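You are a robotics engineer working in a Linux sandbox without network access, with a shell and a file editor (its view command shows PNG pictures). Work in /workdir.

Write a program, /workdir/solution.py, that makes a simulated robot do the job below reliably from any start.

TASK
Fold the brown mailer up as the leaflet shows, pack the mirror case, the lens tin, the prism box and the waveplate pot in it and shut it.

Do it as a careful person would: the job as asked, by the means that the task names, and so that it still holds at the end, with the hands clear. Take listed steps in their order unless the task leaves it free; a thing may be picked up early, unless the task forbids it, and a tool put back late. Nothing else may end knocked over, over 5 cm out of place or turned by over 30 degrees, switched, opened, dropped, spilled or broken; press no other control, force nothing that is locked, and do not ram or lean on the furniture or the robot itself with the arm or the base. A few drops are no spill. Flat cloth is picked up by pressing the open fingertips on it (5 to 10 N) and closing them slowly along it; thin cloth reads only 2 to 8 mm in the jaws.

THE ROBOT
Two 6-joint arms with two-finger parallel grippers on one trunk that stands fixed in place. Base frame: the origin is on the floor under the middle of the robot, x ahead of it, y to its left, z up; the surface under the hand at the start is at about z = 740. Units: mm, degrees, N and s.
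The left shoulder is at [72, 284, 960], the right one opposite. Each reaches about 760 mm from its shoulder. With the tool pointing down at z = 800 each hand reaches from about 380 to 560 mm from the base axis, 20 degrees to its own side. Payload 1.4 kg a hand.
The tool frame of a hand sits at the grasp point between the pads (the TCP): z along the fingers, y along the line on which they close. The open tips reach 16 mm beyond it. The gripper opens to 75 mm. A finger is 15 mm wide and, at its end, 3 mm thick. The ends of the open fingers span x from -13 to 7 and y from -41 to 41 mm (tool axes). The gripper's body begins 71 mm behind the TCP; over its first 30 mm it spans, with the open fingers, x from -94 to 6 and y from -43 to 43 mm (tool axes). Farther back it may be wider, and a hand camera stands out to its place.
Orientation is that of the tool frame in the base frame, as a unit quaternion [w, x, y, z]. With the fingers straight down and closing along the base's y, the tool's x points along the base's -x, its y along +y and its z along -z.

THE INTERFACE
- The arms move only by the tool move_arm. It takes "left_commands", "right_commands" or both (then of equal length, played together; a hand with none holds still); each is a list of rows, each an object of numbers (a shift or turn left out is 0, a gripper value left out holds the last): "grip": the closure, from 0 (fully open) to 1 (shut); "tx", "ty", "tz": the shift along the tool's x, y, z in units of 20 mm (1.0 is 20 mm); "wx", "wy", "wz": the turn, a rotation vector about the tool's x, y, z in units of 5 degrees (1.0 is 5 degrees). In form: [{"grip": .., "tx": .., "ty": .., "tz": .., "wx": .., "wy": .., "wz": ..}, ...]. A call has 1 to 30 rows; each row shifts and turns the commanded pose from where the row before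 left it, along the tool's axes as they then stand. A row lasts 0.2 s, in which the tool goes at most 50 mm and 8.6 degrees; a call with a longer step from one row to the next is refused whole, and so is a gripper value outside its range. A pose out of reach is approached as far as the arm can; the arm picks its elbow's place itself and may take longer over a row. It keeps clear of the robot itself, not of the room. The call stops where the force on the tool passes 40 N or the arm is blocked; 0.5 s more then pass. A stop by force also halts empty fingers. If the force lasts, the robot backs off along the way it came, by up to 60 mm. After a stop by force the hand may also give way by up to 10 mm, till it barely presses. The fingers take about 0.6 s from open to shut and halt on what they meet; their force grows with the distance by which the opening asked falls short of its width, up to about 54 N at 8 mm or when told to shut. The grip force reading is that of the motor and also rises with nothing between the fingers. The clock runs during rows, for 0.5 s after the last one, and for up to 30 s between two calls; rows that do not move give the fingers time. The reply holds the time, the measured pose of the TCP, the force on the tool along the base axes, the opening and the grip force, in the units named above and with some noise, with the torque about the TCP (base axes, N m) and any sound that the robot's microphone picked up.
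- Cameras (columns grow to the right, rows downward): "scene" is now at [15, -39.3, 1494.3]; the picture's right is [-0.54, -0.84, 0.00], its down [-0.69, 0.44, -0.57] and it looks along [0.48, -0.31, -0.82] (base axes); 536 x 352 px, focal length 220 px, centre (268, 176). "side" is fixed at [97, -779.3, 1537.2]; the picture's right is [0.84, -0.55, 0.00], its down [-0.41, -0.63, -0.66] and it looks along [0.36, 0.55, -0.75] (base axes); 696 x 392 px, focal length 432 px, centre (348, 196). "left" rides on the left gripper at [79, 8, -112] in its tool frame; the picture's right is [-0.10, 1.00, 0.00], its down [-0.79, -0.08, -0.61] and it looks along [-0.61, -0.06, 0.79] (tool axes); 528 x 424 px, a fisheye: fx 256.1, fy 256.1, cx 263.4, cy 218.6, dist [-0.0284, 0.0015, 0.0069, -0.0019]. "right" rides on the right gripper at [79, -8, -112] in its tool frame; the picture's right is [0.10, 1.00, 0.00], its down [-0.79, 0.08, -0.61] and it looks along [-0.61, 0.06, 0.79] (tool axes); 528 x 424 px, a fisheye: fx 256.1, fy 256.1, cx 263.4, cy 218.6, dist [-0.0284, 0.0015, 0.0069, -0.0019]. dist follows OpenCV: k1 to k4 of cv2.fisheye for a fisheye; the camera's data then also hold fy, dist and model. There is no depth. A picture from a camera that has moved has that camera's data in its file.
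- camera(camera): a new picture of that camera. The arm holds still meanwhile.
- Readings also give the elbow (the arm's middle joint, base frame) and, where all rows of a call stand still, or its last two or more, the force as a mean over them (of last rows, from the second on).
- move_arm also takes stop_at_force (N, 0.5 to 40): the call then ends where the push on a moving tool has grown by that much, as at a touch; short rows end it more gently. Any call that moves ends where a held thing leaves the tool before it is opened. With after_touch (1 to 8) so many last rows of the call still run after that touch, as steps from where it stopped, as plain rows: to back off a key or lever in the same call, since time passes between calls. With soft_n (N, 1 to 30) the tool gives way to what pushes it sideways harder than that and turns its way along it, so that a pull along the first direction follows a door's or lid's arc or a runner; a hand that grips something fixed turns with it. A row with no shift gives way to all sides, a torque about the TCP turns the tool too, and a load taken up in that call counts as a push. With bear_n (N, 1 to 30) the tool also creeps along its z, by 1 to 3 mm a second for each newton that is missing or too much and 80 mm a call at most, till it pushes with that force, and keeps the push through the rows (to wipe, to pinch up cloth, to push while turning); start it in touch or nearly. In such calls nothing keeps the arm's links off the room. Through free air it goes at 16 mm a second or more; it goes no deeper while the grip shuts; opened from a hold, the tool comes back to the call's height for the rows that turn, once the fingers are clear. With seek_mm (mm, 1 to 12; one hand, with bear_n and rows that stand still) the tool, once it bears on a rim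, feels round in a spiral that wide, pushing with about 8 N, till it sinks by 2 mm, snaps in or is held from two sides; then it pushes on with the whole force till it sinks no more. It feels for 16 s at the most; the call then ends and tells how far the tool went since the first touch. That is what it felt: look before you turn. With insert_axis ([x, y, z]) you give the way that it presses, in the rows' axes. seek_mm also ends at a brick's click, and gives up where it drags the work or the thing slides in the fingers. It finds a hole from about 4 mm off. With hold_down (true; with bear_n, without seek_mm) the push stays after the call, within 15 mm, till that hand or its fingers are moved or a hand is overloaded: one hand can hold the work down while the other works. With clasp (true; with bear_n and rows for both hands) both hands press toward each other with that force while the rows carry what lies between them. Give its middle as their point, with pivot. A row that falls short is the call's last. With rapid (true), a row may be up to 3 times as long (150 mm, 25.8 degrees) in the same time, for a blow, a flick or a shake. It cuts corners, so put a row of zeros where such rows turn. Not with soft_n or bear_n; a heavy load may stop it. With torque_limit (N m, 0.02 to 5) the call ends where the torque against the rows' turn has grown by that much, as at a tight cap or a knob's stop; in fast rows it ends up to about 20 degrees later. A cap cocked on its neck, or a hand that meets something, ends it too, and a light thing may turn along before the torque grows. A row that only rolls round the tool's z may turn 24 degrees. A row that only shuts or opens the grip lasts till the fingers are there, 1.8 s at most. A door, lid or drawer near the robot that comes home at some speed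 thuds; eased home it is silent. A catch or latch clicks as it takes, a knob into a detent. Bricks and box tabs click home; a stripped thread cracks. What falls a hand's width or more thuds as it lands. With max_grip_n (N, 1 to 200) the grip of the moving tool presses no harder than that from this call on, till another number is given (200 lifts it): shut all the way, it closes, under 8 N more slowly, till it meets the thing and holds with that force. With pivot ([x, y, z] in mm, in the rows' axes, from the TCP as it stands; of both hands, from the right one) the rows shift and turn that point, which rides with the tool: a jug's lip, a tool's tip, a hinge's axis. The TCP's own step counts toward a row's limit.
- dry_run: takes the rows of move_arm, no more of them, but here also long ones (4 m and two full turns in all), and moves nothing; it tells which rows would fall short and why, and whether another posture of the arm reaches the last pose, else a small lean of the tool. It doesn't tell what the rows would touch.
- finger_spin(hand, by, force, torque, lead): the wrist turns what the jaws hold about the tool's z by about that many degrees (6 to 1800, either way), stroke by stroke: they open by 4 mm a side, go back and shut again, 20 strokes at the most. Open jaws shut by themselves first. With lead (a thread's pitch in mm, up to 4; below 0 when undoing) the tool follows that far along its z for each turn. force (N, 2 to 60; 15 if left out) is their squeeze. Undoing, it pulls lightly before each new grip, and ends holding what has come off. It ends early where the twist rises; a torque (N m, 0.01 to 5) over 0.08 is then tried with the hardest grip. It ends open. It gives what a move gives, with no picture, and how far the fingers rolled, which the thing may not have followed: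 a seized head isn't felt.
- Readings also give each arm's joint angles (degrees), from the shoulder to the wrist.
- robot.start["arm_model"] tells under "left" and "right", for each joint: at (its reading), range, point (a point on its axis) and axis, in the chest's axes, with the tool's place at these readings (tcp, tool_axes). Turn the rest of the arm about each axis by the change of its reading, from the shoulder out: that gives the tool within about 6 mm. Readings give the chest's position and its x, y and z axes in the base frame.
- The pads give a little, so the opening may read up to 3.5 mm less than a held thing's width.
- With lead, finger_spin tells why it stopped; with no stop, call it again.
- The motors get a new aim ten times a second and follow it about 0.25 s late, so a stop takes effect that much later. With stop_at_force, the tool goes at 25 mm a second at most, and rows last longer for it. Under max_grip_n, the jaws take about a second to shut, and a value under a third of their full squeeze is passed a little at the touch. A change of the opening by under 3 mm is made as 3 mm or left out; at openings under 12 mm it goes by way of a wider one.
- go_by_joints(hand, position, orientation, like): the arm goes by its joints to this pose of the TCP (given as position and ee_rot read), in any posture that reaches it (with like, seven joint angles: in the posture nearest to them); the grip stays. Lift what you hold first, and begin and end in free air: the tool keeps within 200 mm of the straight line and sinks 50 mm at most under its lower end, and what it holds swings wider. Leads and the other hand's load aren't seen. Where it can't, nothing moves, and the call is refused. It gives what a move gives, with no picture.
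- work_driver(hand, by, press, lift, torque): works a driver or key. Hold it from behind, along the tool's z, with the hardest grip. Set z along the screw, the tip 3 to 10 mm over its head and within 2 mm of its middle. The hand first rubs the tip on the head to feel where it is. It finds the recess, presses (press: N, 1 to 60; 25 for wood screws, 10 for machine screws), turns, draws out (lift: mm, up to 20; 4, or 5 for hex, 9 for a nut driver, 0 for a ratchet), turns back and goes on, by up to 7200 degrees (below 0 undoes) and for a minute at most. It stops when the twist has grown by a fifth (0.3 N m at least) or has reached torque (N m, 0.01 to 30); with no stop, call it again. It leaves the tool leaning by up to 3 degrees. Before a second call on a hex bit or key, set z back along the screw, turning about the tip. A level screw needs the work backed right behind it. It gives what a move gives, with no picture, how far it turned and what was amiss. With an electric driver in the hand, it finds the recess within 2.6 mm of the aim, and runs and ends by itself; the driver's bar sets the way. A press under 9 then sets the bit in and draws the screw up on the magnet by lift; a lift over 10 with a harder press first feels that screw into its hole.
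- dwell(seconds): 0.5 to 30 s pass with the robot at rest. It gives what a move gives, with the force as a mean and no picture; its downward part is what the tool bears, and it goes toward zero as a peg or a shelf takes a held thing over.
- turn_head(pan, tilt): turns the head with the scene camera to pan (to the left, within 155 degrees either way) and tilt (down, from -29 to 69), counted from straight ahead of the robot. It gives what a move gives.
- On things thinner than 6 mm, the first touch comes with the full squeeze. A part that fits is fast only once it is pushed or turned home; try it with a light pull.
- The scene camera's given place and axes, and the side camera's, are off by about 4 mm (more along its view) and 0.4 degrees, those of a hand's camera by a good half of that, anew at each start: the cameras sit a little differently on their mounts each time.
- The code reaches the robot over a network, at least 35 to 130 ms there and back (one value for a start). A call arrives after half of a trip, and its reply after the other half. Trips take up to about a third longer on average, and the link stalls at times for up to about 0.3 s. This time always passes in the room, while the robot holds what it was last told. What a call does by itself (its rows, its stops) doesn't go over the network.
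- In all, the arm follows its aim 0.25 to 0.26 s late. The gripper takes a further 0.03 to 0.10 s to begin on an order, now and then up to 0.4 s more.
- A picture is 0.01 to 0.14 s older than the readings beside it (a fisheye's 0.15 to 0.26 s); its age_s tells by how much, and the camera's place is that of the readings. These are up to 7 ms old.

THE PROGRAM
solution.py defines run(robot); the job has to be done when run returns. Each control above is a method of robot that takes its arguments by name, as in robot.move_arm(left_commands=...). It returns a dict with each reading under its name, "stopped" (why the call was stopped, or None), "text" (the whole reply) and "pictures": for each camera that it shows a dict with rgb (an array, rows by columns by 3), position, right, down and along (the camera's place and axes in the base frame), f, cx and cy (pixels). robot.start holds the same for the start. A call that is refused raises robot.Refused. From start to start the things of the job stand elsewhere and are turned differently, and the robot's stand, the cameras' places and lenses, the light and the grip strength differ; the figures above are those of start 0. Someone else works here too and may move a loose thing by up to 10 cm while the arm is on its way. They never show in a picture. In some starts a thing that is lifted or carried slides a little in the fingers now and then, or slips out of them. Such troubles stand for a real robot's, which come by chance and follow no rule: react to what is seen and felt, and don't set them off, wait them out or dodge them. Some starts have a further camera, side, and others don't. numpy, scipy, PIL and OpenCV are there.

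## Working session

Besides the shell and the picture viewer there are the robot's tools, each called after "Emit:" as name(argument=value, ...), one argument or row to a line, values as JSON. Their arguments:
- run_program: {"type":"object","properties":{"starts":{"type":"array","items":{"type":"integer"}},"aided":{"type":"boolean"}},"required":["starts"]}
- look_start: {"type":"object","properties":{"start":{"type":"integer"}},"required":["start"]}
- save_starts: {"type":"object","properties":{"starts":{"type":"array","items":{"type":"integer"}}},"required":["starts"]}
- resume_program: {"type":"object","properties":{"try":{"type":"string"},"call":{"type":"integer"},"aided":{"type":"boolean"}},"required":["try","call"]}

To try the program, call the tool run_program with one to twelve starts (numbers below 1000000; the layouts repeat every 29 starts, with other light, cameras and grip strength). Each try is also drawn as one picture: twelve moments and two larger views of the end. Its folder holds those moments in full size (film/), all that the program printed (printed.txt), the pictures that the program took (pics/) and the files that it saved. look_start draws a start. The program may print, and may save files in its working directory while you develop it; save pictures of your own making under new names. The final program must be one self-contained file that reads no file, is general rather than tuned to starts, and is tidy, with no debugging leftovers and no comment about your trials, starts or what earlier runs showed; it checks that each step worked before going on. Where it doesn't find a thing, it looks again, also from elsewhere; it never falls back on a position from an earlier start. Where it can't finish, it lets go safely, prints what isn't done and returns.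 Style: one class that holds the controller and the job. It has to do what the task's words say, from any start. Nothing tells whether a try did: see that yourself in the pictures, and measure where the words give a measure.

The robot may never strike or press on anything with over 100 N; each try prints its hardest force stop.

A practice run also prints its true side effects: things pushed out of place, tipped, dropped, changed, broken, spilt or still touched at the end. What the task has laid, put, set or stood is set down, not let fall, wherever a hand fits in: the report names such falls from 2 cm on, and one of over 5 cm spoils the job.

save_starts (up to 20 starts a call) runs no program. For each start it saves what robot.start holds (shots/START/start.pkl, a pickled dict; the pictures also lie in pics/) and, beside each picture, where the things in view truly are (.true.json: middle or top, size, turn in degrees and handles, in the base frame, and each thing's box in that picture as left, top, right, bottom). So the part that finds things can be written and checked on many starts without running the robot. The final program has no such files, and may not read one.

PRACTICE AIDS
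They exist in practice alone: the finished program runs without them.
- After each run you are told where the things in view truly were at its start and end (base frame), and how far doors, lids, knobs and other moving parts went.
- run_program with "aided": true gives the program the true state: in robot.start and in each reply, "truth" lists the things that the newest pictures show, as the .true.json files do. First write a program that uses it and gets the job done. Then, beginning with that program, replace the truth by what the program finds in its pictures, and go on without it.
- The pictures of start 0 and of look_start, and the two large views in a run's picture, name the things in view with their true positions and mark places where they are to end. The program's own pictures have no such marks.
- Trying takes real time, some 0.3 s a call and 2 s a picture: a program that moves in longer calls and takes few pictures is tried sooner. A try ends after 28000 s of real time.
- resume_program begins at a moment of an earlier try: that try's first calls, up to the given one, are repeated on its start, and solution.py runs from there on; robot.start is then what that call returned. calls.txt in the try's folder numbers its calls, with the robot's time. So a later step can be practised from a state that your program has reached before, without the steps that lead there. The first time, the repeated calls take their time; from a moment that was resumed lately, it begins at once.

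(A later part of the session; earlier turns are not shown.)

Emit:
run_program(
  starts=[350,351,352,353,354,355,356,357,358,359],
)

```text
start 350: the program ran to its end; ended at 1049 s after 539 calls; force stops 0; side effects: none; picture: runs/100_start350/film.png
truly, at the start (base frame, mm): brown mailer middle [284.0, -136.0, 741.0], turned -103.0 degrees; mirror case middle [463.0, 261.0, 749.0], turned 135.0 degrees; brown mailer inside top [288.0, -137.0, 743.0], turned -103.0 degrees; lens tin middle [436.0, 147.0, 749.0], turned -37.0 degrees; prism box middle [272.0, -500.0, 749.0], turned 2.0 degrees; waveplate pot middle [523.0, -392.0, 749.0], turned -74.0 degrees; brown mailer left front ear middle [221.0, 18.0, 741.0], turned to -0.0 degrees (shut 90.0, open 0.0); brown mailer left outer wall middle [316.0, 0.0, 741.0], turned to 0.0 degrees (shut 90.0, open 0.0); brown mailer left wall top middle [325.0, 34.0, 741.0], turned to 0.0 degrees (shut 90.0, open 0.0); brown mailer left inner wall middle [333.0, 67.0, 741.0], turned to 0.0 degrees (shut 90.0, open 0.0); brown mailer right outer wall middle [252.0, -272.0, 741.0], turned to 0.0 degrees (shut 90.0, open 0.0); brown mailer right wall top middle [244.0, -306.0, 741.0], turned to 0.0 degrees (shut 90.0, open 0.0); brown mailer right back ear middle [347.0, -290.0, 741.0], turned to 0.0 degrees (shut 90.0, open 0.0); brown mailer right inner wall middle [236.0, -340.0, 741.0], turned to 0.0 degrees (shut 90.0, open 0.0); brown mailer left back ear middle [409.0, -27.0, 741.0], turned to 0.0 degrees (shut 90.0, open 0.0); brown mailer front wall middle [189.0, -113.0, 741.0], turned to 0.0 degrees (shut 90.0, open 0.0)
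truly, at the end (base frame, mm): brown mailer middle [383.0, 0.0, 741.0], turned -89.0 degrees; mirror case middle [418.0, -30.0, 752.0], turned 179.0 degrees; brown mailer inside top [387.0, 0.0, 743.0], turned -89.0 degrees; lens tin middle [421.0, 31.0, 752.0], turned -14.0 degrees; prism box middle [266.0, -444.0, 749.0], turned 4.0 degrees; waveplate pot middle [523.0, -392.0, 749.0], turned -74.0 degrees; brown mailer left wall top middle [382.0, 105.0, 805.0], turned to 85.7 degrees (shut 90.0, open 0.0); brown mailer right wall top middle [384.0, -105.0, 805.0], turned to 81.3 degrees (shut 90.0, open 0.0); brown mailer right front ear middle [347.0, -106.0, 772.0], turned to 89.6 degrees (shut 90.0, open 0.0); brown mailer left front ear middle [345.0, 105.0, 772.0], turned to 89.6 degrees (shut 90.0, open 0.0); brown mailer left lid wing middle [446.0, 96.0, 875.0], turned to 94.6 degrees (shut 90.0, open 0.0); brown mailer left outer wall middle [382.0, 108.0, 773.0], turned to 89.6 degrees (shut 90.0, open 0.0); brown mailer right outer wall middle [384.0, -109.0, 773.0], turned to 89.6 degrees (shut 90.0, open 0.0); brown mailer right lid wing middle [448.0, -95.0, 875.0], turned to 94.7 degrees (shut 90.0, open 0.0)
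truly, parts that move: brown mailer left front ear turns from 90 (shut) to 0 (open) degrees: -0 at the start, -23.1 to 152.2 on the way, 89.6 at the end; brown mailer left outer wall turns from 90 (shut) to 0 (open) degrees: 0 at the start, 0 to 90.4 on the way, 89.6 at the end; brown mailer left wall top turns from 90 (shut) to 0 (open) degrees: 0 at the start, -1 to 98.2 on the way, 85.7 at the end; brown mailer left inner wall turns from 90 (shut) to 0 (open) degrees: 0 at the start, -0.1 to 108 on the way, 93.6 at the end; brown mailer right outer wall turns from 90 (shut) to 0 (open) degrees: 0 at the start, 0 to 90 on the way, 89.6 at the end; brown mailer right wall top turns from 90 (shut) to 0 (open) degrees: 0 at the start, -1.2 to 98.2 on the way, 81.3 at the end; brown mailer right back ear turns from 90 (shut) to 0 (open) degrees: 0 at the start, -29.6 to 145.1 on the way, 89.6 at the end; brown mailer right inner wall turns from 90 (shut) to 0 (open) degrees: 0 at the start, -1.2 to 109.7 on the way, 98 at the end
Trying to pack the prism box: the prism box is not in the fingers
Trying to pack the prism box: the prism box cannot be taken
Trying to pack the prism box: the prism box cannot be taken
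Trying to pack the prism box: the prism box cannot be taken
Stopped: I could not pack the prism box. Not done: pack the prism box; pack the waveplate pot; shut the lid

start 351: the program ran to its end; ended at 1032 s after 502 calls; force stops 0; side effects: none; picture: runs/100_start351/film.png
truly, at the start (base frame, mm): brown mailer middle [418.0, -189.0, 741.0], turned -72.0 degrees; mirror case middle [323.0, 125.0, 749.0], turned 155.0 degrees; brown mailer inside top [421.0, -188.0, 743.0], turned -72.0 degrees; lens tin middle [499.0, 149.0, 749.0], turned 101.0 degrees; prism box middle [352.0, -511.0, 749.0], turned -78.0 degrees; waveplate pot middle [661.0, -354.0, 749.0], turned 134.0 degrees; brown mailer left inner wall middle [354.0, 10.0, 741.0], turned to 0.0 degrees (shut 90.0, open 0.0); brown mailer right front ear middle [366.0, -347.0, 741.0], turned to -0.0 degrees (shut 90.0, open 0.0); brown mailer left wall top middle [365.0, -22.0, 741.0], turned to 0.0 degrees (shut 90.0, open 0.0); brown mailer front wall middle [324.0, -219.0, 741.0], turned to 0.0 degrees (shut 90.0, open 0.0); brown mailer left front ear middle [284.0, -90.0, 741.0], turned to -0.0 degrees (shut 90.0, open 0.0); brown mailer left outer wall middle [375.0, -56.0, 741.0], turned to 0.0 degrees (shut 90.0, open 0.0); brown mailer right outer wall middle [460.0, -322.0, 741.0], turned to 0.0 degrees (shut 90.0, open 0.0); brown mailer right wall top middle [471.0, -356.0, 741.0], turned to 0.0 degrees (shut 90.0, open 0.0); brown mailer left back ear middle [469.0, -31.0, 741.0], turned to 0.0 degrees (shut 90.0, open 0.0); brown mailer right inner wall middle [481.0, -388.0, 741.0], turned to 0.0 degrees (shut 90.0, open 0.0)
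truly, at the end (base frame, mm): brown mailer middle [381.0, 4.0, 741.0], turned -88.0 degrees; mirror case middle [419.0, -27.0, 752.0], turned -177.0 degrees; brown mailer inside top [385.0, 4.0, 743.0], turned -88.0 degrees; lens tin middle [420.0, 34.0, 752.0], turned 123.0 degrees; prism box middle [358.0, 36.0, 752.0], turned 3.0 degrees; waveplate pot middle [360.0, -28.0, 752.0], turned 142.0 degrees; brown mailer left wall top middle [377.0, 109.0, 805.0], turned to 82.9 degrees (shut 90.0, open 0.0); brown mailer left front ear middle [340.0, 107.0, 772.0], turned to 89.6 degrees (shut 90.0, open 0.0); brown mailer right wall top middle [385.0, -101.0, 805.0], turned to 90.3 degrees (shut 90.0, open 0.0); brown mailer left outer wall middle [376.0, 112.0, 773.0], turned to 89.6 degrees (shut 90.0, open 0.0); brown mailer right front ear middle [348.0, -103.0, 772.0], turned to 89.6 degrees (shut 90.0, open 0.0); brown mailer left inner wall middle [377.0, 105.0, 774.0], turned to 96.3 degrees (shut 90.0, open 0.0); brown mailer left lid wing middle [377.0, 99.0, 779.0], turned to 94.3 degrees (shut 90.0, open 0.0); brown mailer right outer wall middle [385.0, -105.0, 773.0], turned to 89.6 degrees (shut 90.0, open 0.0)
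truly, parts that move: brown mailer left inner wall turns from 90 (shut) to 0 (open) degrees: 0 at the start, -1.5 to 110.8 on the way, 96.3 at the end; brown mailer right front ear turns from 90 (shut) to 0 (open) degrees: -0 at the start, -5.7 to 150.4 on the way, 89.6 at the end; brown mailer left wall top turns from 90 (shut) to 0 (open) degrees: 0 at the start, -1.6 to 98.2 on the way, 82.9 at the end; brown mailer front wall turns from 90 (shut) to 0 (open) degrees: 0 at the start, -0.1 to 137.6 on the way, 89.2 at the end; brown mailer left front ear turns from 90 (shut) to 0 (open) degrees: -0 at the start, -5.7 to 151.4 on the way, 89.6 at the end; brown mailer left outer wall turns from 90 (shut) to 0 (open) degrees: 0 at the start, 0 to 90.3 on the way, 89.6 at the end; brown mailer right outer wall turns from 90 (shut) to 0 (open) degrees: 0 at the start, 0 to 90.4 on the way, 89.6 at the end; brown mailer right wall top turns from 90 (shut) to 0 (open) degrees: 0 at the start, 0 to 97.9 on the way, 90.3 at the end
The mailer is folded, packed and shut.

start 352: the program ran to its end; ended at 1043 s after 483 calls; force stops 0; side effects: none; picture: runs/100_start352/film.png
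truly, at the start (base frame, mm): brown mailer middle [354.0, -49.0, 741.0], turned -111.0 degrees; mirror case middle [290.0, 457.0, 749.0], turned 21.0 degrees; brown mailer inside top [357.0, -50.0, 743.0], turned -111.0 degrees; lens tin middle [594.0, 344.0, 749.0], turned 16.0 degrees; prism box middle [282.0, -377.0, 749.0], turned -80.0 degrees; waveplate pot middle [400.0, -373.0, 749.0], turned -71.0 degrees; brown mailer right outer wall middle [303.0, -179.0, 741.0], turned to 0.0 degrees (shut 90.0, open 0.0); brown mailer right wall top middle [290.0, -211.0, 741.0], turned to 0.0 degrees (shut 90.0, open 0.0); brown mailer right front ear middle [215.0, -139.0, 741.0], turned to -0.0 degrees (shut 90.0, open 0.0); brown mailer right inner wall middle [278.0, -243.0, 741.0], turned to 0.0 degrees (shut 90.0, open 0.0); brown mailer right back ear middle [395.0, -209.0, 741.0], turned to 0.0 degrees (shut 90.0, open 0.0); brown mailer front wall middle [263.0, -13.0, 741.0], turned to 0.0 degrees (shut 90.0, open 0.0); brown mailer back wall middle [445.0, -84.0, 741.0], turned to -0.0 degrees (shut 90.0, open 0.0); brown mailer right lid wing middle [493.0, -232.0, 741.0], turned to 0.0 degrees (shut 90.0, open 0.0); brown mailer lid middle [535.0, -119.0, 741.0], turned to 0.0 degrees (shut 90.0, open 0.0); brown mailer left outer wall middle [405.0, 82.0, 741.0], turned to 0.0 degrees (shut 90.0, open 0.0)
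truly, at the end (base frame, mm): brown mailer middle [381.0, 0.0, 742.0], turned -90.0 degrees; mirror case middle [416.0, -29.0, 752.0], turned -90.0 degrees; brown mailer inside top [385.0, 0.0, 743.0], turned -90.0 degrees; lens tin middle [415.0, 32.0, 752.0], turned 12.0 degrees; prism box middle [360.0, 34.0, 752.0], turned 1.0 degrees; waveplate pot middle [359.0, -29.0, 752.0], turned -57.0 degrees; brown mailer left wall top middle [380.0, 105.0, 804.0], turned to 93.5 degrees (shut 90.0, open 0.0); brown mailer right wall top middle [381.0, -105.0, 804.0], turned to 94.8 degrees (shut 90.0, open 0.0); brown mailer left front ear middle [343.0, 105.0, 772.0], turned to 89.6 degrees (shut 90.0, open 0.0); brown mailer right front ear middle [344.0, -105.0, 772.0], turned to 89.6 degrees (shut 90.0, open 0.0); brown mailer left outer wall middle [380.0, 109.0, 773.0], turned to 89.6 degrees (shut 90.0, open 0.0); brown mailer right outer wall middle [381.0, -108.0, 773.0], turned to 89.6 degrees (shut 90.0, open 0.0); brown mailer left inner wall middle [380.0, 102.0, 773.0], turned to 85.9 degrees (shut 90.0, open 0.0)
truly, parts that move: brown mailer right outer wall turns from 90 (shut) to 0 (open) degrees: 0 at the start, 0 to 90.3 on the way, 89.6 at the end; brown mailer right wall top turns from 90 (shut) to 0 (open) degrees: 0 at the start, -1.2 to 98.2 on the way, 94.8 at the end; brown mailer right front ear turns from 90 (shut) to 0 (open) degrees: -0 at the start, -22.4 to 149 on the way, 89.6 at the end; brown mailer right inner wall turns from 90 (shut) to 0 (open) degrees: 0 at the start, -1.2 to 109.8 on the way, 84.6 at the end; brown mailer right back ear turns from 90 (shut) to 0 (open) degrees: 0 at the start, -30 to 147.7 on the way, 89.6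 at the end; brown mailer front wall turns from 90 (shut) to 0 (open) degrees: 0 at the start, 0 to 144.4 on the way, 89.3 at the end; brown mailer back wall turns from 90 (shut) to 0 (open) degrees: -0 at the start, -0.1 to 148.5 on the way, 91.1 at the end; brown mailer right lid wing turns from 90 (shut) to 0 (open) degrees: 0 at the start, -0.5 to 172 on the way, 95.3 at the end
The mailer is folded, packed and shut.

start 353: the program ran to its end; ended at 1073 s after 500 calls; force stops 0; side effects: none; picture: runs/100_start353/film.png
truly, at the start (base frame, mm): brown mailer middle [532.0, -169.0, 741.0], turned 129.0 degrees; mirror case middle [449.0, 212.0, 749.0], turned -101.0 degrees; brown mailer inside top [529.0, -171.0, 743.0], turned 129.0 degrees; lens tin middle [414.0, 131.0, 749.0], turned 52.0 degrees; prism box middle [355.0, -576.0, 749.0], turned 11.0 degrees; waveplate pot middle [317.0, -497.0, 749.0], turned -130.0 degrees; brown mailer right inner wall middle [402.0, -6.0, 741.0], turned to 0.0 degrees (shut 90.0, open 0.0); brown mailer tuck flap middle [308.0, -349.0, 741.0], turned to -0.0 degrees (shut 90.0, open 0.0); brown mailer right wall top middle [423.0, -32.0, 741.0], turned to 0.0 degrees (shut 90.0, open 0.0); brown mailer right lid wing middle [304.0, -197.0, 741.0], turned to 0.0 degrees (shut 90.0, open 0.0); brown mailer right back ear middle [373.0, -124.0, 741.0], turned to 0.0 degrees (shut 90.0, open 0.0); brown mailer lid middle [381.0, -290.0, 741.0], turned to 0.0 degrees (shut 90.0, open 0.0); brown mailer right outer wall middle [445.0, -60.0, 741.0], turned to 0.0 degrees (shut 90.0, open 0.0); brown mailer back wall middle [456.0, -230.0, 741.0], turned to -0.0 degrees (shut 90.0, open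 0.0); brown mailer left lid wing middle [455.0, -386.0, 741.0], turned to 0.0 degrees (shut 90.0, open 0.0); brown mailer right front ear middle [524.0, -3.0, 741.0], turned to -0.0 degrees (shut 90.0, open 0.0)
truly, at the end (base frame, mm): brown mailer middle [384.0, -1.0, 741.0], turned -89.0 degrees; mirror case middle [421.0, -33.0, 752.0], turned -90.0 degrees; brown mailer inside top [388.0, -1.0, 743.0], turned -89.0 degrees; lens tin middle [421.0, 27.0, 752.0], turned 78.0 degrees; prism box middle [363.0, 33.0, 752.0], turned 1.0 degrees; waveplate pot middle [362.0, -30.0, 752.0], turned -92.0 degrees; brown mailer left wall top middle [383.0, 105.0, 805.0], turned to 89.7 degrees (shut 90.0, open 0.0); brown mailer right wall top middle [386.0, -106.0, 804.0], turned to 94.1 degrees (shut 90.0, open 0.0); brown mailer left front ear middle [346.0, 104.0, 772.0], turned to 89.6 degrees (shut 90.0, open 0.0); brown mailer right front ear middle [349.0, -106.0, 772.0], turned to 89.6 degrees (shut 90.0, open 0.0); brown mailer left outer wall middle [383.0, 108.0, 773.0], turned to 89.6 degrees (shut 90.0, open 0.0); brown mailer right outer wall middle [386.0, -109.0, 773.0], turned to 89.6 degrees (shut 90.0, open 0.0); brown mailer left inner wall middle [383.0, 101.0, 774.0], turned to 89.7 degrees (shut 90.0, open 0.0)
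truly, parts that move: brown mailer right inner wall turns from 90 (shut) to 0 (open) degrees: 0 at the start, 0 to 109.2 on the way, 85.3 at the end; brown mailer tuck flap turns from 90 (shut) to 0 (open) degrees: -0 at the start, -1 to 113.1 on the way, 88.8 at the end; brown mailer right wall top turns from 90 (shut) to 0 (open) degrees: 0 at the start, -0.2 to 98 on the way, 94.1 at the end; brown mailer right lid wing turns from 90 (shut) to 0 (open) degrees: 0 at the start, -1.2 to 172 on the way, 94.8 at the end; brown mailer right back ear turns from 90 (shut) to 0 (open) degrees: 0 at the start, -29.7 to 147.7 on the way, 89.6 at the end; brown mailer lid turns from 90 (shut) to 0 (open) degrees: 0 at the start, -36.8 to 90.9 on the way, 90.8 at the end; brown mailer right outer wall turns from 90 (shut) to 0 (open) degrees: 0 at the start, -0.1 to 89.9 on the way, 89.6 at the end; brown mailer back wall turns from 90 (shut) to 0 (open) degrees: -0 at the start, -0.1 to 148.5 on the way, 91.2 at the end
The mailer is folded, packed and shut.

start 354: the program ran to its end; ended at 997 s after 480 calls; force stops 0; side effects: none; picture: runs/100_start354/film.png
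truly, at the start (base frame, mm): brown mailer middle [349.0, -242.0, 741.0], turned -28.0 degrees; mirror case middle [298.0, 94.0, 749.0], turned -113.0 degrees; brown mailer inside top [350.0, -238.0, 743.0], turned -28.0 degrees; lens tin middle [409.0, 220.0, 749.0], turned 157.0 degrees; prism box middle [255.0, -434.0, 749.0], turned -64.0 degrees; waveplate pot middle [503.0, -479.0, 749.0], turned -150.0 degrees; brown mailer front wall middle [302.0, -328.0, 741.0], turned to 0.0 degrees (shut 90.0, open 0.0); brown mailer left back ear middle [276.0, -92.0, 741.0], turned to 0.0 degrees (shut 90.0, open 0.0); brown mailer left lid wing middle [335.0, -12.0, 741.0], turned to 0.0 degrees (shut 90.0, open 0.0); brown mailer right front ear middle [421.0, -391.0, 741.0], turned to -0.0 degrees (shut 90.0, open 0.0); brown mailer left wall top middle [195.0, -159.0, 741.0], turned to -0.0 degrees (shut 90.0, open 0.0); brown mailer left outer wall middle [225.0, -175.0, 741.0], turned to -0.0 degrees (shut 90.0, open 0.0); brown mailer left inner wall middle [164.0, -142.0, 741.0], turned to -0.0 degrees (shut 90.0, open 0.0); brown mailer left front ear middle [184.0, -263.0, 741.0], turned to -0.0 degrees (shut 90.0, open 0.0); brown mailer right outer wall middle [472.0, -308.0, 741.0], turned to 0.0 degrees (shut 90.0, open 0.0); brown mailer back wall middle [395.0, -155.0, 741.0], turned to -0.0 degrees (shut 90.0, open 0.0)
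truly, at the end (base frame, mm): brown mailer middle [383.0, -3.0, 741.0], turned -91.0 degrees; mirror case middle [419.0, -34.0, 752.0], turned -92.0 degrees; brown mailer inside top [387.0, -3.0, 743.0], turned -91.0 degrees; lens tin middle [423.0, 27.0, 752.0], turned 168.0 degrees; prism box middle [368.0, 30.0, 752.0], turned -1.0 degrees; waveplate pot middle [358.0, -33.0, 752.0], turned -128.0 degrees; brown mailer right wall top middle [382.0, -108.0, 804.0], turned to 93.7 degrees (shut 90.0, open 0.0); brown mailer left wall top middle [384.0, 102.0, 804.0], turned to 93.5 degrees (shut 90.0, open 0.0); brown mailer right front ear middle [345.0, -108.0, 772.0], turned to 89.6 degrees (shut 90.0, open 0.0); brown mailer right outer wall middle [382.0, -111.0, 773.0], turned to 89.6 degrees (shut 90.0, open 0.0); brown mailer left outer wall middle [384.0, 106.0, 773.0], turned to 89.6 degrees (shut 90.0, open 0.0); brown mailer right inner wall middle [382.0, -104.0, 773.0], turned to 85.6 degrees (shut 90.0, open 0.0); brown mailer right lid wing middle [382.0, -98.0, 779.0], turned to 94.6 degrees (shut 90.0, open 0.0)
truly, parts that move: brown mailer front wall turns from 90 (shut) to 0 (open) degrees: 0 at the start, -0.1 to 146 on the way, 89.2 at the end; brown mailer left back ear turns from 90 (shut) to 0 (open) degrees: 0 at the start, -29.3 to 146.6 on the way, 89.6 at the end; brown mailer left lid wing turns from 90 (shut) to 0 (open) degrees: 0 at the start, -0.7 to 172 on the way, 94.3 at the end; brown mailer right front ear turns from 90 (shut) to 0 (open) degrees: -0 at the start, -26.8 to 151 on the way, 89.6 at the end; brown mailer left wall top turns from 90 (shut) to 0 (open) degrees: -0 at the start, -1.2 to 98.2 on the way, 93.5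 at the end; brown mailer left outer wall turns from 90 (shut) to 0 (open) degrees: -0 at the start, -0 to 90 on the way, 89.6 at the end; brown mailer left inner wall turns from 90 (shut) to 0 (open) degrees: -0 at the start, -1.2 to 104.9 on the way, 85.8 at the end; brown mailer left front ear turns from 90 (shut) to 0 (open) degrees: -0 at the start, -26.8 to 152.3 on the way, 89.6 at the end
The mailer is folded, packed and shut.

start 355: the program ran to its end; ended at 1062 s after 524 calls; force stops 0; side effects: none; picture: runs/100_start355/film.png
truly, at the start (base frame, mm): brown mailer middle [325.0, -87.0, 741.0], turned -95.0 degrees; mirror case middle [441.0, 304.0, 749.0], turned -98.0 degrees; brown mailer inside top [329.0, -87.0, 743.0], turned -95.0 degrees; lens tin middle [351.0, 282.0, 749.0], turned -175.0 degrees; prism box middle [318.0, -484.0, 749.0], turned 102.0 degrees; waveplate pot middle [517.0, -318.0, 749.0], turned -139.0 degrees; brown mailer left front ear middle [240.0, 55.0, 741.0], turned to -0.0 degrees (shut 90.0, open 0.0); brown mailer left outer wall middle [337.0, 52.0, 741.0], turned to 0.0 degrees (shut 90.0, open 0.0); brown mailer left wall top middle [340.0, 87.0, 741.0], turned to 0.0 degrees (shut 90.0, open 0.0); brown mailer left inner wall middle [342.0, 121.0, 741.0], turned to 0.0 degrees (shut 90.0, open 0.0); brown mailer front wall middle [227.0, -79.0, 741.0], turned to 0.0 degrees (shut 90.0, open 0.0); brown mailer left back ear middle [433.0, 39.0, 741.0], turned to 0.0 degrees (shut 90.0, open 0.0); brown mailer right inner wall middle [307.0, -295.0, 741.0], turned to 0.0 degrees (shut 90.0, open 0.0); brown mailer back wall middle [423.0, -95.0, 741.0], turned to -0.0 degrees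 (shut 90.0, open 0.0); brown mailer right wall top middle [310.0, -261.0, 741.0], turned to 0.0 degrees (shut 90.0, open 0.0); brown mailer left lid wing middle [530.0, 17.0, 741.0], turned to 0.0 degrees (shut 90.0, open 0.0)
truly, at the end (base frame, mm): brown mailer middle [383.0, 1.0, 741.0], turned -89.0 degrees; mirror case middle [419.0, -26.0, 752.0], turned -90.0 degrees; brown mailer inside top [387.0, 1.0, 743.0], turned -89.0 degrees; lens tin middle [420.0, 34.0, 752.0], turned -169.0 degrees; prism box middle [362.0, 32.0, 752.0], turned -178.0 degrees; waveplate pot middle [360.0, -30.0, 752.0], turned -139.0 degrees; brown mailer left wall top middle [381.0, 106.0, 804.0], turned to 92.9 degrees (shut 90.0, open 0.0); brown mailer right wall top middle [384.0, -104.0, 804.0], turned to 90.5 degrees (shut 90.0, open 0.0); brown mailer left front ear middle [344.0, 106.0, 772.0], turned to 89.6 degrees (shut 90.0, open 0.0); brown mailer right front ear middle [347.0, -105.0, 772.0], turned to 89.6 degrees (shut 90.0, open 0.0); brown mailer left outer wall middle [381.0, 110.0, 773.0], turned to 89.6 degrees (shut 90.0, open 0.0); brown mailer right outer wall middle [384.0, -107.0, 773.0], turned to 89.6 degrees (shut 90.0, open 0.0); brown mailer left inner wall middle [381.0, 102.0, 773.0], turned to 86.4 degrees (shut 90.0, open 0.0)
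truly, parts that move: brown mailer left front ear turns from 90 (shut) to 0 (open) degrees: -0 at the start, -23.9 to 151.9 on the way, 89.6 at the end; brown mailer left outer wall turns from 90 (shut) to 0 (open) degrees: 0 at the start, 0 to 90.4 on the way, 89.6 at the end; brown mailer left wall top turns from 90 (shut) to 0 (open) degrees: 0 at the start, -0.1 to 98.2 on the way, 92.9 at the end; brown mailer left inner wall turns from 90 (shut) to 0 (open) degrees: 0 at the start, 0 to 108.3 on the way, 86.4 at the end; brown mailer front wall turns from 90 (shut) to 0 (open) degrees: 0 at the start, 0 to 145 on the way, 89.2 at the end; brown mailer left back ear turns from 90 (shut) to 0 (open) degrees: 0 at the start, -27.2 to 146.7 on the way, 89.6 at the end; brown mailer right inner wall turns from 90 (shut) to 0 (open) degrees: 0 at the start, -1.2 to 110.4 on the way, 88.8 at the end; brown mailer back wall turns from 90 (shut) to 0 (open) degrees: -0 at the start, -0.1 to 147.3 on the way, 91.2 at the end
The mailer is folded, packed and shut.

start 356: the program ran to its end; ended at 1157 s after 544 calls; force stops 0; side effects: none; picture: runs/100_start356/film.png
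truly, at the start (base frame, mm): brown mailer middle [291.0, -105.0, 741.0], turned -57.0 degrees; mirror case middle [245.0, 230.0, 749.0], turned -118.0 degrees; brown mailer inside top [294.0, -103.0, 743.0], turned -57.0 degrees; lens tin middle [394.0, 190.0, 749.0], turned 110.0 degrees; prism box middle [192.0, -333.0, 749.0], turned -9.0 degrees; waveplate pot middle [306.0, -447.0, 749.0], turned 104.0 degrees; brown mailer right front ear middle [282.0, -271.0, 741.0], turned to -0.0 degrees (shut 90.0, open 0.0); brown mailer right outer wall middle [366.0, -223.0, 741.0], turned to 0.0 degrees (shut 90.0, open 0.0); brown mailer right wall top middle [385.0, -252.0, 741.0], turned to 0.0 degrees (shut 90.0, open 0.0); brown mailer right inner wall middle [404.0, -281.0, 741.0], turned to 0.0 degrees (shut 90.0, open 0.0); brown mailer left back ear middle [299.0, 61.0, 741.0], turned to 0.0 degrees (shut 90.0, open 0.0); brown mailer left outer wall middle [215.0, 13.0, 741.0], turned to 0.0 degrees (shut 90.0, open 0.0); brown mailer front wall middle [208.0, -158.0, 741.0], turned to 0.0 degrees (shut 90.0, open 0.0); brown mailer left wall top middle [196.0, 42.0, 741.0], turned to 0.0 degrees (shut 90.0, open 0.0); brown mailer left inner wall middle [177.0, 71.0, 741.0], turned to 0.0 degrees (shut 90.0, open 0.0); brown mailer right back ear middle [445.0, -166.0, 741.0], turned to 0.0 degrees (shut 90.0, open 0.0)
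truly, at the end (base frame, mm): brown mailer middle [381.0, 0.0, 741.0], turned -90.0 degrees; mirror case middle [419.0, -33.0, 752.0], turned 180.0 degrees; brown mailer inside top [385.0, 0.0, 743.0], turned -90.0 degrees; lens tin middle [422.0, 29.0, 752.0], turned 127.0 degrees; prism box middle [362.0, 32.0, 752.0], turned 0.0 degrees; waveplate pot middle [358.0, -31.0, 752.0], turned 135.0 degrees; brown mailer left wall top middle [381.0, 105.0, 805.0], turned to 89.3 degrees (shut 90.0, open 0.0); brown mailer right wall top middle [380.0, -105.0, 805.0], turned to 80.9 degrees (shut 90.0, open 0.0); brown mailer left front ear middle [344.0, 105.0, 772.0], turned to 89.6 degrees (shut 90.0, open 0.0); brown mailer right front ear middle [343.0, -105.0, 772.0], turned to 89.6 degrees (shut 90.0, open 0.0); brown mailer left outer wall middle [381.0, 108.0, 773.0], turned to 89.6 degrees (shut 90.0, open 0.0); brown mailer right outer wall middle [380.0, -109.0, 773.0], turned to 89.6 degrees (shut 90.0, open 0.0); brown mailer left inner wall middle [381.0, 101.0, 774.0], turned to 90.1 degrees (shut 90.0, open 0.0)
truly, parts that move: brown mailer right front ear turns from 90 (shut) to 0 (open) degrees: -0 at the start, -19 to 152.2 on the way, 89.6 at the end; brown mailer right outer wall turns from 90 (shut) to 0 (open) degrees: 0 at the start, 0 to 89.9 on the way, 89.6 at the end; brown mailer right wall top turns from 90 (shut) to 0 (open) degrees: 0 at the start, 0 to 98.1 on the way, 80.9 at the end; brown mailer right inner wall turns from 90 (shut) to 0 (open) degrees: 0 at the start, 0 to 109.1 on the way, 98.3 at the end; brown mailer left back ear turns from 90 (shut) to 0 (open) degrees: 0 at the start, -28.3 to 147.4 on the way, 89.6 at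 the end; brown mailer left outer wall turns from 90 (shut) to 0 (open) degrees: 0 at the start, 0 to 89.9 on the way, 89.6 at the end; brown mailer front wall turns from 90 (shut) to 0 (open) degrees: 0 at the start, 0 to 143.2 on the way, 89.2 at the end; brown mailer left wall top turns from 90 (shut) to 0 (open) degrees: 0 at the start, -1.1 to 98.2 on the way, 89.3 at the end
The mailer is folded, packed and shut.

start 357: the program ran to its end; ended at 1028 s after 491 calls; force stops 0; side effects: none; picture: runs/100_start357/film.png
truly, at the start (base frame, mm): brown mailer middle [311.0, -14.0, 741.0], turned -81.0 degrees; mirror case middle [489.0, 344.0, 749.0], turned 61.0 degrees; brown mailer inside top [315.0, -13.0, 743.0], turned -81.0 degrees; lens tin middle [349.0, 282.0, 749.0], turned 167.0 degrees; prism box middle [367.0, -501.0, 749.0], turned 165.0 degrees; waveplate pot middle [300.0, -354.0, 749.0], turned 52.0 degrees; brown mailer left outer wall middle [289.0, 125.0, 741.0], turned to 0.0 degrees (shut 90.0, open 0.0); brown mailer left wall top middle [283.0, 159.0, 741.0], turned to 0.0 degrees (shut 90.0, open 0.0); brown mailer left back ear middle [385.0, 135.0, 741.0], turned to 0.0 degrees (shut 90.0, open 0.0); brown mailer left inner wall middle [277.0, 193.0, 741.0], turned to 0.0 degrees (shut 90.0, open 0.0); brown mailer left front ear middle [194.0, 104.0, 741.0], turned to -0.0 degrees (shut 90.0, open 0.0); brown mailer back wall middle [408.0, 2.0, 741.0], turned to -0.0 degrees (shut 90.0, open 0.0); brown mailer right outer wall middle [334.0, -152.0, 741.0], turned to 0.0 degrees (shut 90.0, open 0.0); brown mailer right wall top middle [339.0, -186.0, 741.0], turned to 0.0 degrees (shut 90.0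, open 0.0); brown mailer right front ear middle [237.0, -162.0, 741.0], turned to -0.0 degrees (shut 90.0, open 0.0); brown mailer front wall middle [215.0, -29.0, 741.0], turned to 0.0 degrees (shut 90.0, open 0.0)
truly, at the end (base frame, mm): brown mailer middle [385.0, 0.0, 741.0], turned -91.0 degrees; mirror case middle [419.0, -33.0, 752.0], turned 89.0 degrees; brown mailer inside top [389.0, 0.0, 743.0], turned -91.0 degrees; lens tin middle [425.0, 28.0, 752.0], turned 170.0 degrees; prism box middle [363.0, 33.0, 752.0], turned -180.0 degrees; waveplate pot middle [362.0, -31.0, 752.0], turned 96.0 degrees; brown mailer left wall top middle [385.0, 105.0, 805.0], turned to 85.2 degrees (shut 90.0, open 0.0); brown mailer right wall top middle [384.0, -105.0, 804.0], turned to 94.1 degrees (shut 90.0, open 0.0); brown mailer left front ear middle [348.0, 105.0, 772.0], turned to 89.6 degrees (shut 90.0, open 0.0); brown mailer right front ear middle [347.0, -105.0, 772.0], turned to 89.6 degrees (shut 90.0, open 0.0); brown mailer left outer wall middle [385.0, 108.0, 773.0], turned to 89.6 degrees (shut 90.0, open 0.0); brown mailer right outer wall middle [384.0, -109.0, 773.0], turned to 89.6 degrees (shut 90.0, open 0.0)
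truly, parts that move: brown mailer left outer wall turns from 90 (shut) to 0 (open) degrees: 0 at the start, 0 to 90.4 on the way, 89.6 at the end; brown mailer left wall top turns from 90 (shut) to 0 (open) degrees: 0 at the start, -1.1 to 98.2 on the way, 85.2 at the end; brown mailer left back ear turns from 90 (shut) to 0 (open) degrees: 0 at the start, -30.8 to 145.8 on the way, 89.6 at the end; brown mailer left inner wall turns from 90 (shut) to 0 (open) degrees: 0 at the start, -1.1 to 109.2 on the way, 94.1 at the end; brown mailer left front ear turns from 90 (shut) to 0 (open) degrees: -0 at the start, -17.6 to 150.7 on the way, 89.6 at the end; brown mailer back wall turns from 90 (shut) to 0 (open) degrees: -0 at the start, -0 to 148.7 on the way, 91.2 at the end; brown mailer right outer wall turns from 90 (shut) to 0 (open) degrees: 0 at the start, 0 to 89.9 on the way, 89.6 at the end; brown mailer right wall top turns from 90 (shut) to 0 (open) degrees: 0 at the start, -0.3 to 98.2 on the way, 94.1 at the end
The mailer is folded, packed and shut.

start 358: the program ran to its end; ended at 1069 s after 529 calls; force stops 0; side effects: none; picture: runs/100_start358/film.png
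truly, at the start (base frame, mm): brown mailer middle [525.0, 65.0, 741.0], turned 44.0 degrees; mirror case middle [457.0, 386.0, 749.0], turned 78.0 degrees; brown mailer inside top [522.0, 68.0, 743.0], turned 44.0 degrees; lens tin middle [684.0, 326.0, 749.0], turned -7.0 degrees; prism box middle [390.0, -381.0, 749.0], turned 173.0 degrees; waveplate pot middle [473.0, -243.0, 749.0], turned -31.0 degrees; brown mailer lid middle [390.0, 205.0, 741.0], turned to -0.0 degrees (shut 90.0, open 0.0); brown mailer tuck flap middle [326.0, 272.0, 741.0], turned to -0.0 degrees (shut 90.0, open 0.0); brown mailer left lid wing middle [302.0, 123.0, 741.0], turned to 0.0 degrees (shut 90.0, open 0.0); brown mailer back wall middle [457.0, 136.0, 741.0], turned to -0.0 degrees (shut 90.0, open 0.0); brown mailer right lid wing middle [476.0, 290.0, 741.0], turned to 0.0 degrees (shut 90.0, open 0.0); brown mailer left back ear middle [361.0, 41.0, 741.0], turned to 0.0 degrees (shut 90.0, open 0.0); brown mailer right back ear middle [555.0, 228.0, 741.0], turned to 0.0 degrees (shut 90.0, open 0.0); brown mailer left outer wall middle [424.0, -32.0, 741.0], turned to 0.0 degrees (shut 90.0, open 0.0); brown mailer left wall top middle [399.0, -56.0, 741.0], turned to 0.0 degrees (shut 90.0, open 0.0); brown mailer left inner wall middle [374.0, -80.0, 741.0], turned to 0.0 degrees (shut 90.0, open 0.0)
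truly, at the end (base frame, mm): brown mailer middle [380.0, 15.0, 741.0], turned -94.0 degrees; mirror case middle [416.0, -19.0, 752.0], turned 86.0 degrees; brown mailer inside top [384.0, 14.0, 743.0], turned -94.0 degrees; lens tin middle [423.0, 41.0, 752.0], turned -13.0 degrees; prism box middle [364.0, 50.0, 752.0], turned 177.0 degrees; waveplate pot middle [357.0, -14.0, 752.0], turned -40.0 degrees; brown mailer left wall top middle [387.0, 120.0, 804.0], turned to 93.4 degrees (shut 90.0, open 0.0); brown mailer left front ear middle [351.0, 122.0, 772.0], turned to 89.6 degrees (shut 90.0, open 0.0); brown mailer left outer wall middle [388.0, 123.0, 773.0], turned to 89.6 degrees (shut 90.0, open 0.0); brown mailer left inner wall middle [387.0, 116.0, 773.0], turned to 85.9 degrees (shut 90.0, open 0.0); brown mailer left lid wing middle [386.0, 109.0, 779.0], turned to 94.8 degrees (shut 90.0, open 0.0); brown mailer right wall top middle [373.0, -90.0, 804.0], turned to 93.6 degrees (shut 90.0, open 0.0); brown mailer right front ear middle [336.0, -88.0, 772.0], turned to 89.6 degrees (shut 90.0, open 0.0)
truly, parts that move: brown mailer lid turns from 90 (shut) to 0 (open) degrees: -0 at the start, -40.4 to 90.8 on the way, 90.8 at the end; brown mailer tuck flap turns from 90 (shut) to 0 (open) degrees: -0 at the start, -1.2 to 116.4 on the way, 88.8 at the end; brown mailer left lid wing turns from 90 (shut) to 0 (open) degrees: 0 at the start, -0.9 to 172 on the way, 94.8 at the end; brown mailer back wall turns from 90 (shut) to 0 (open) degrees: -0 at the start, -0 to 148.3 on the way, 91.2 at the end; brown mailer right lid wing turns from 90 (shut) to 0 (open) degrees: 0 at the start, -1 to 172 on the way, 93.3 at the end; brown mailer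 left back ear turns from 90 (shut) to 0 (open) degrees: 0 at the start, -29.1 to 145.8 on the way, 89.6 at the end; brown mailer right back ear turns from 90 (shut) to 0 (open) degrees: 0 at the start, -29.1 to 148.3 on the way, 89.6 at the end; brown mailer left outer wall turns from 90 (shut) to 0 (open) degrees: 0 at the start, 0 to 90.4 on the way, 89.6 at the end
The mailer is folded, packed and shut.

start 359: the program ran to its end; ended at 1112 s after 573 calls; force stops 0; side effects: none; picture: runs/100_start359/film.png
truly, at the start (base frame, mm): brown mailer middle [533.0, -39.0, 741.0], turned 110.0 degrees; mirror case middle [454.0, 286.0, 749.0], turned -77.0 degrees; brown mailer inside top [530.0, -41.0, 743.0], turned 110.0 degrees; lens tin middle [548.0, 246.0, 749.0], turned 105.0 degrees; prism box middle [360.0, -413.0, 749.0], turned 36.0 degrees; waveplate pot middle [549.0, -420.0, 749.0], turned -77.0 degrees; brown mailer right lid wing middle [308.0, 6.0, 741.0], turned to 0.0 degrees (shut 90.0, open 0.0); brown mailer right back ear middle [396.0, 53.0, 741.0], turned to 0.0 degrees (shut 90.0, open 0.0); brown mailer lid middle [351.0, -107.0, 741.0], turned to 0.0 degrees (shut 90.0, open 0.0); brown mailer right inner wall middle [460.0, 157.0, 741.0], turned to 0.0 degrees (shut 90.0, open 0.0); brown mailer right wall top middle [472.0, 125.0, 741.0], turned to 0.0 degrees (shut 90.0, open 0.0); brown mailer tuck flap middle [264.0, -139.0, 741.0], turned to -0.0 degrees (shut 90.0, open 0.0); brown mailer right outer wall middle [485.0, 92.0, 741.0], turned to 0.0 degrees (shut 90.0, open 0.0); brown mailer back wall middle [441.0, -73.0, 741.0], turned to -0.0 degrees (shut 90.0, open 0.0); brown mailer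 left lid wing middle [392.0, -221.0, 741.0], turned to 0.0 degrees (shut 90.0, open 0.0); brown mailer right front ear middle [577.0, 121.0, 741.0], turned to -0.0 degrees (shut 90.0, open 0.0)
truly, at the end (base frame, mm): brown mailer middle [380.0, 0.0, 741.0], turned -89.0 degrees; mirror case middle [417.0, -29.0, 752.0], turned -90.0 degrees; brown mailer inside top [384.0, 1.0, 743.0], turned -89.0 degrees; lens tin middle [418.0, 31.0, 752.0], turned 100.0 degrees; prism box middle [359.0, 33.0, 752.0], turned 2.0 degrees; waveplate pot middle [357.0, -31.0, 752.0], turned -61.0 degrees; brown mailer left wall top middle [378.0, 106.0, 804.0], turned to 92.3 degrees (shut 90.0, open 0.0); brown mailer left front ear middle [341.0, 105.0, 772.0], turned to 89.6 degrees (shut 90.0, open 0.0); brown mailer right wall top middle [381.0, -105.0, 804.0], turned to 94.9 degrees (shut 90.0, open 0.0); brown mailer right front ear middle [344.0, -105.0, 772.0], turned to 89.6 degrees (shut 90.0, open 0.0); brown mailer left outer wall middle [378.0, 109.0, 773.0], turned to 89.6 degrees (shut 90.0, open 0.0); brown mailer right outer wall middle [381.0, -108.0, 773.0], turned to 89.6 degrees (shut 90.0, open 0.0); brown mailer left inner wall middle [378.0, 102.0, 773.0], turned to 87.0 degrees (shut 90.0, open 0.0); brown mailer left lid wing middle [378.0, 96.0, 779.0], turned to 94.1 degrees (shut 90.0, open 0.0)
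truly, parts that move: brown mailer right lid wing turns from 90 (shut) to 0 (open) degrees: 0 at the start, 0 to 172 on the way, 94.7 at the end; brown mailer right back ear turns from 90 (shut) to 0 (open) degrees: 0 at the start, -19.5 to 146.8 on the way, 89.6 at the end; brown mailer lid turns from 90 (shut) to 0 (open) degrees: 0 at the start, -37.9 to 90.9 on the way, 90.8 at the end; brown mailer right inner wall turns from 90 (shut) to 0 (open) degrees: 0 at the start, -1.6 to 110.9 on the way, 85.5 at the end; brown mailer right wall top turns from 90 (shut) to 0 (open) degrees: 0 at the start, -1.6 to 98.2 on the way, 94.9 at the end; brown mailer tuck flap turns from 90 (shut) to 0 (open) degrees: -0 at the start, -1 to 120.1 on the way, 88.8 at the end; brown mailer right outer wall turns from 90 (shut) to 0 (open) degrees: 0 at the start, 0 to 90 on the way, 89.6 at the end; brown mailer back wall turns from 90 (shut) to 0 (open) degrees: -0 at the start, -0 to 144.5 on the way, 91.2 at the end
Trying to clear the table: stopped in row 1 (left hand): the held thing left the tool; the commanded pose is now the measured one
The mailer is folded, packed and shut.
```

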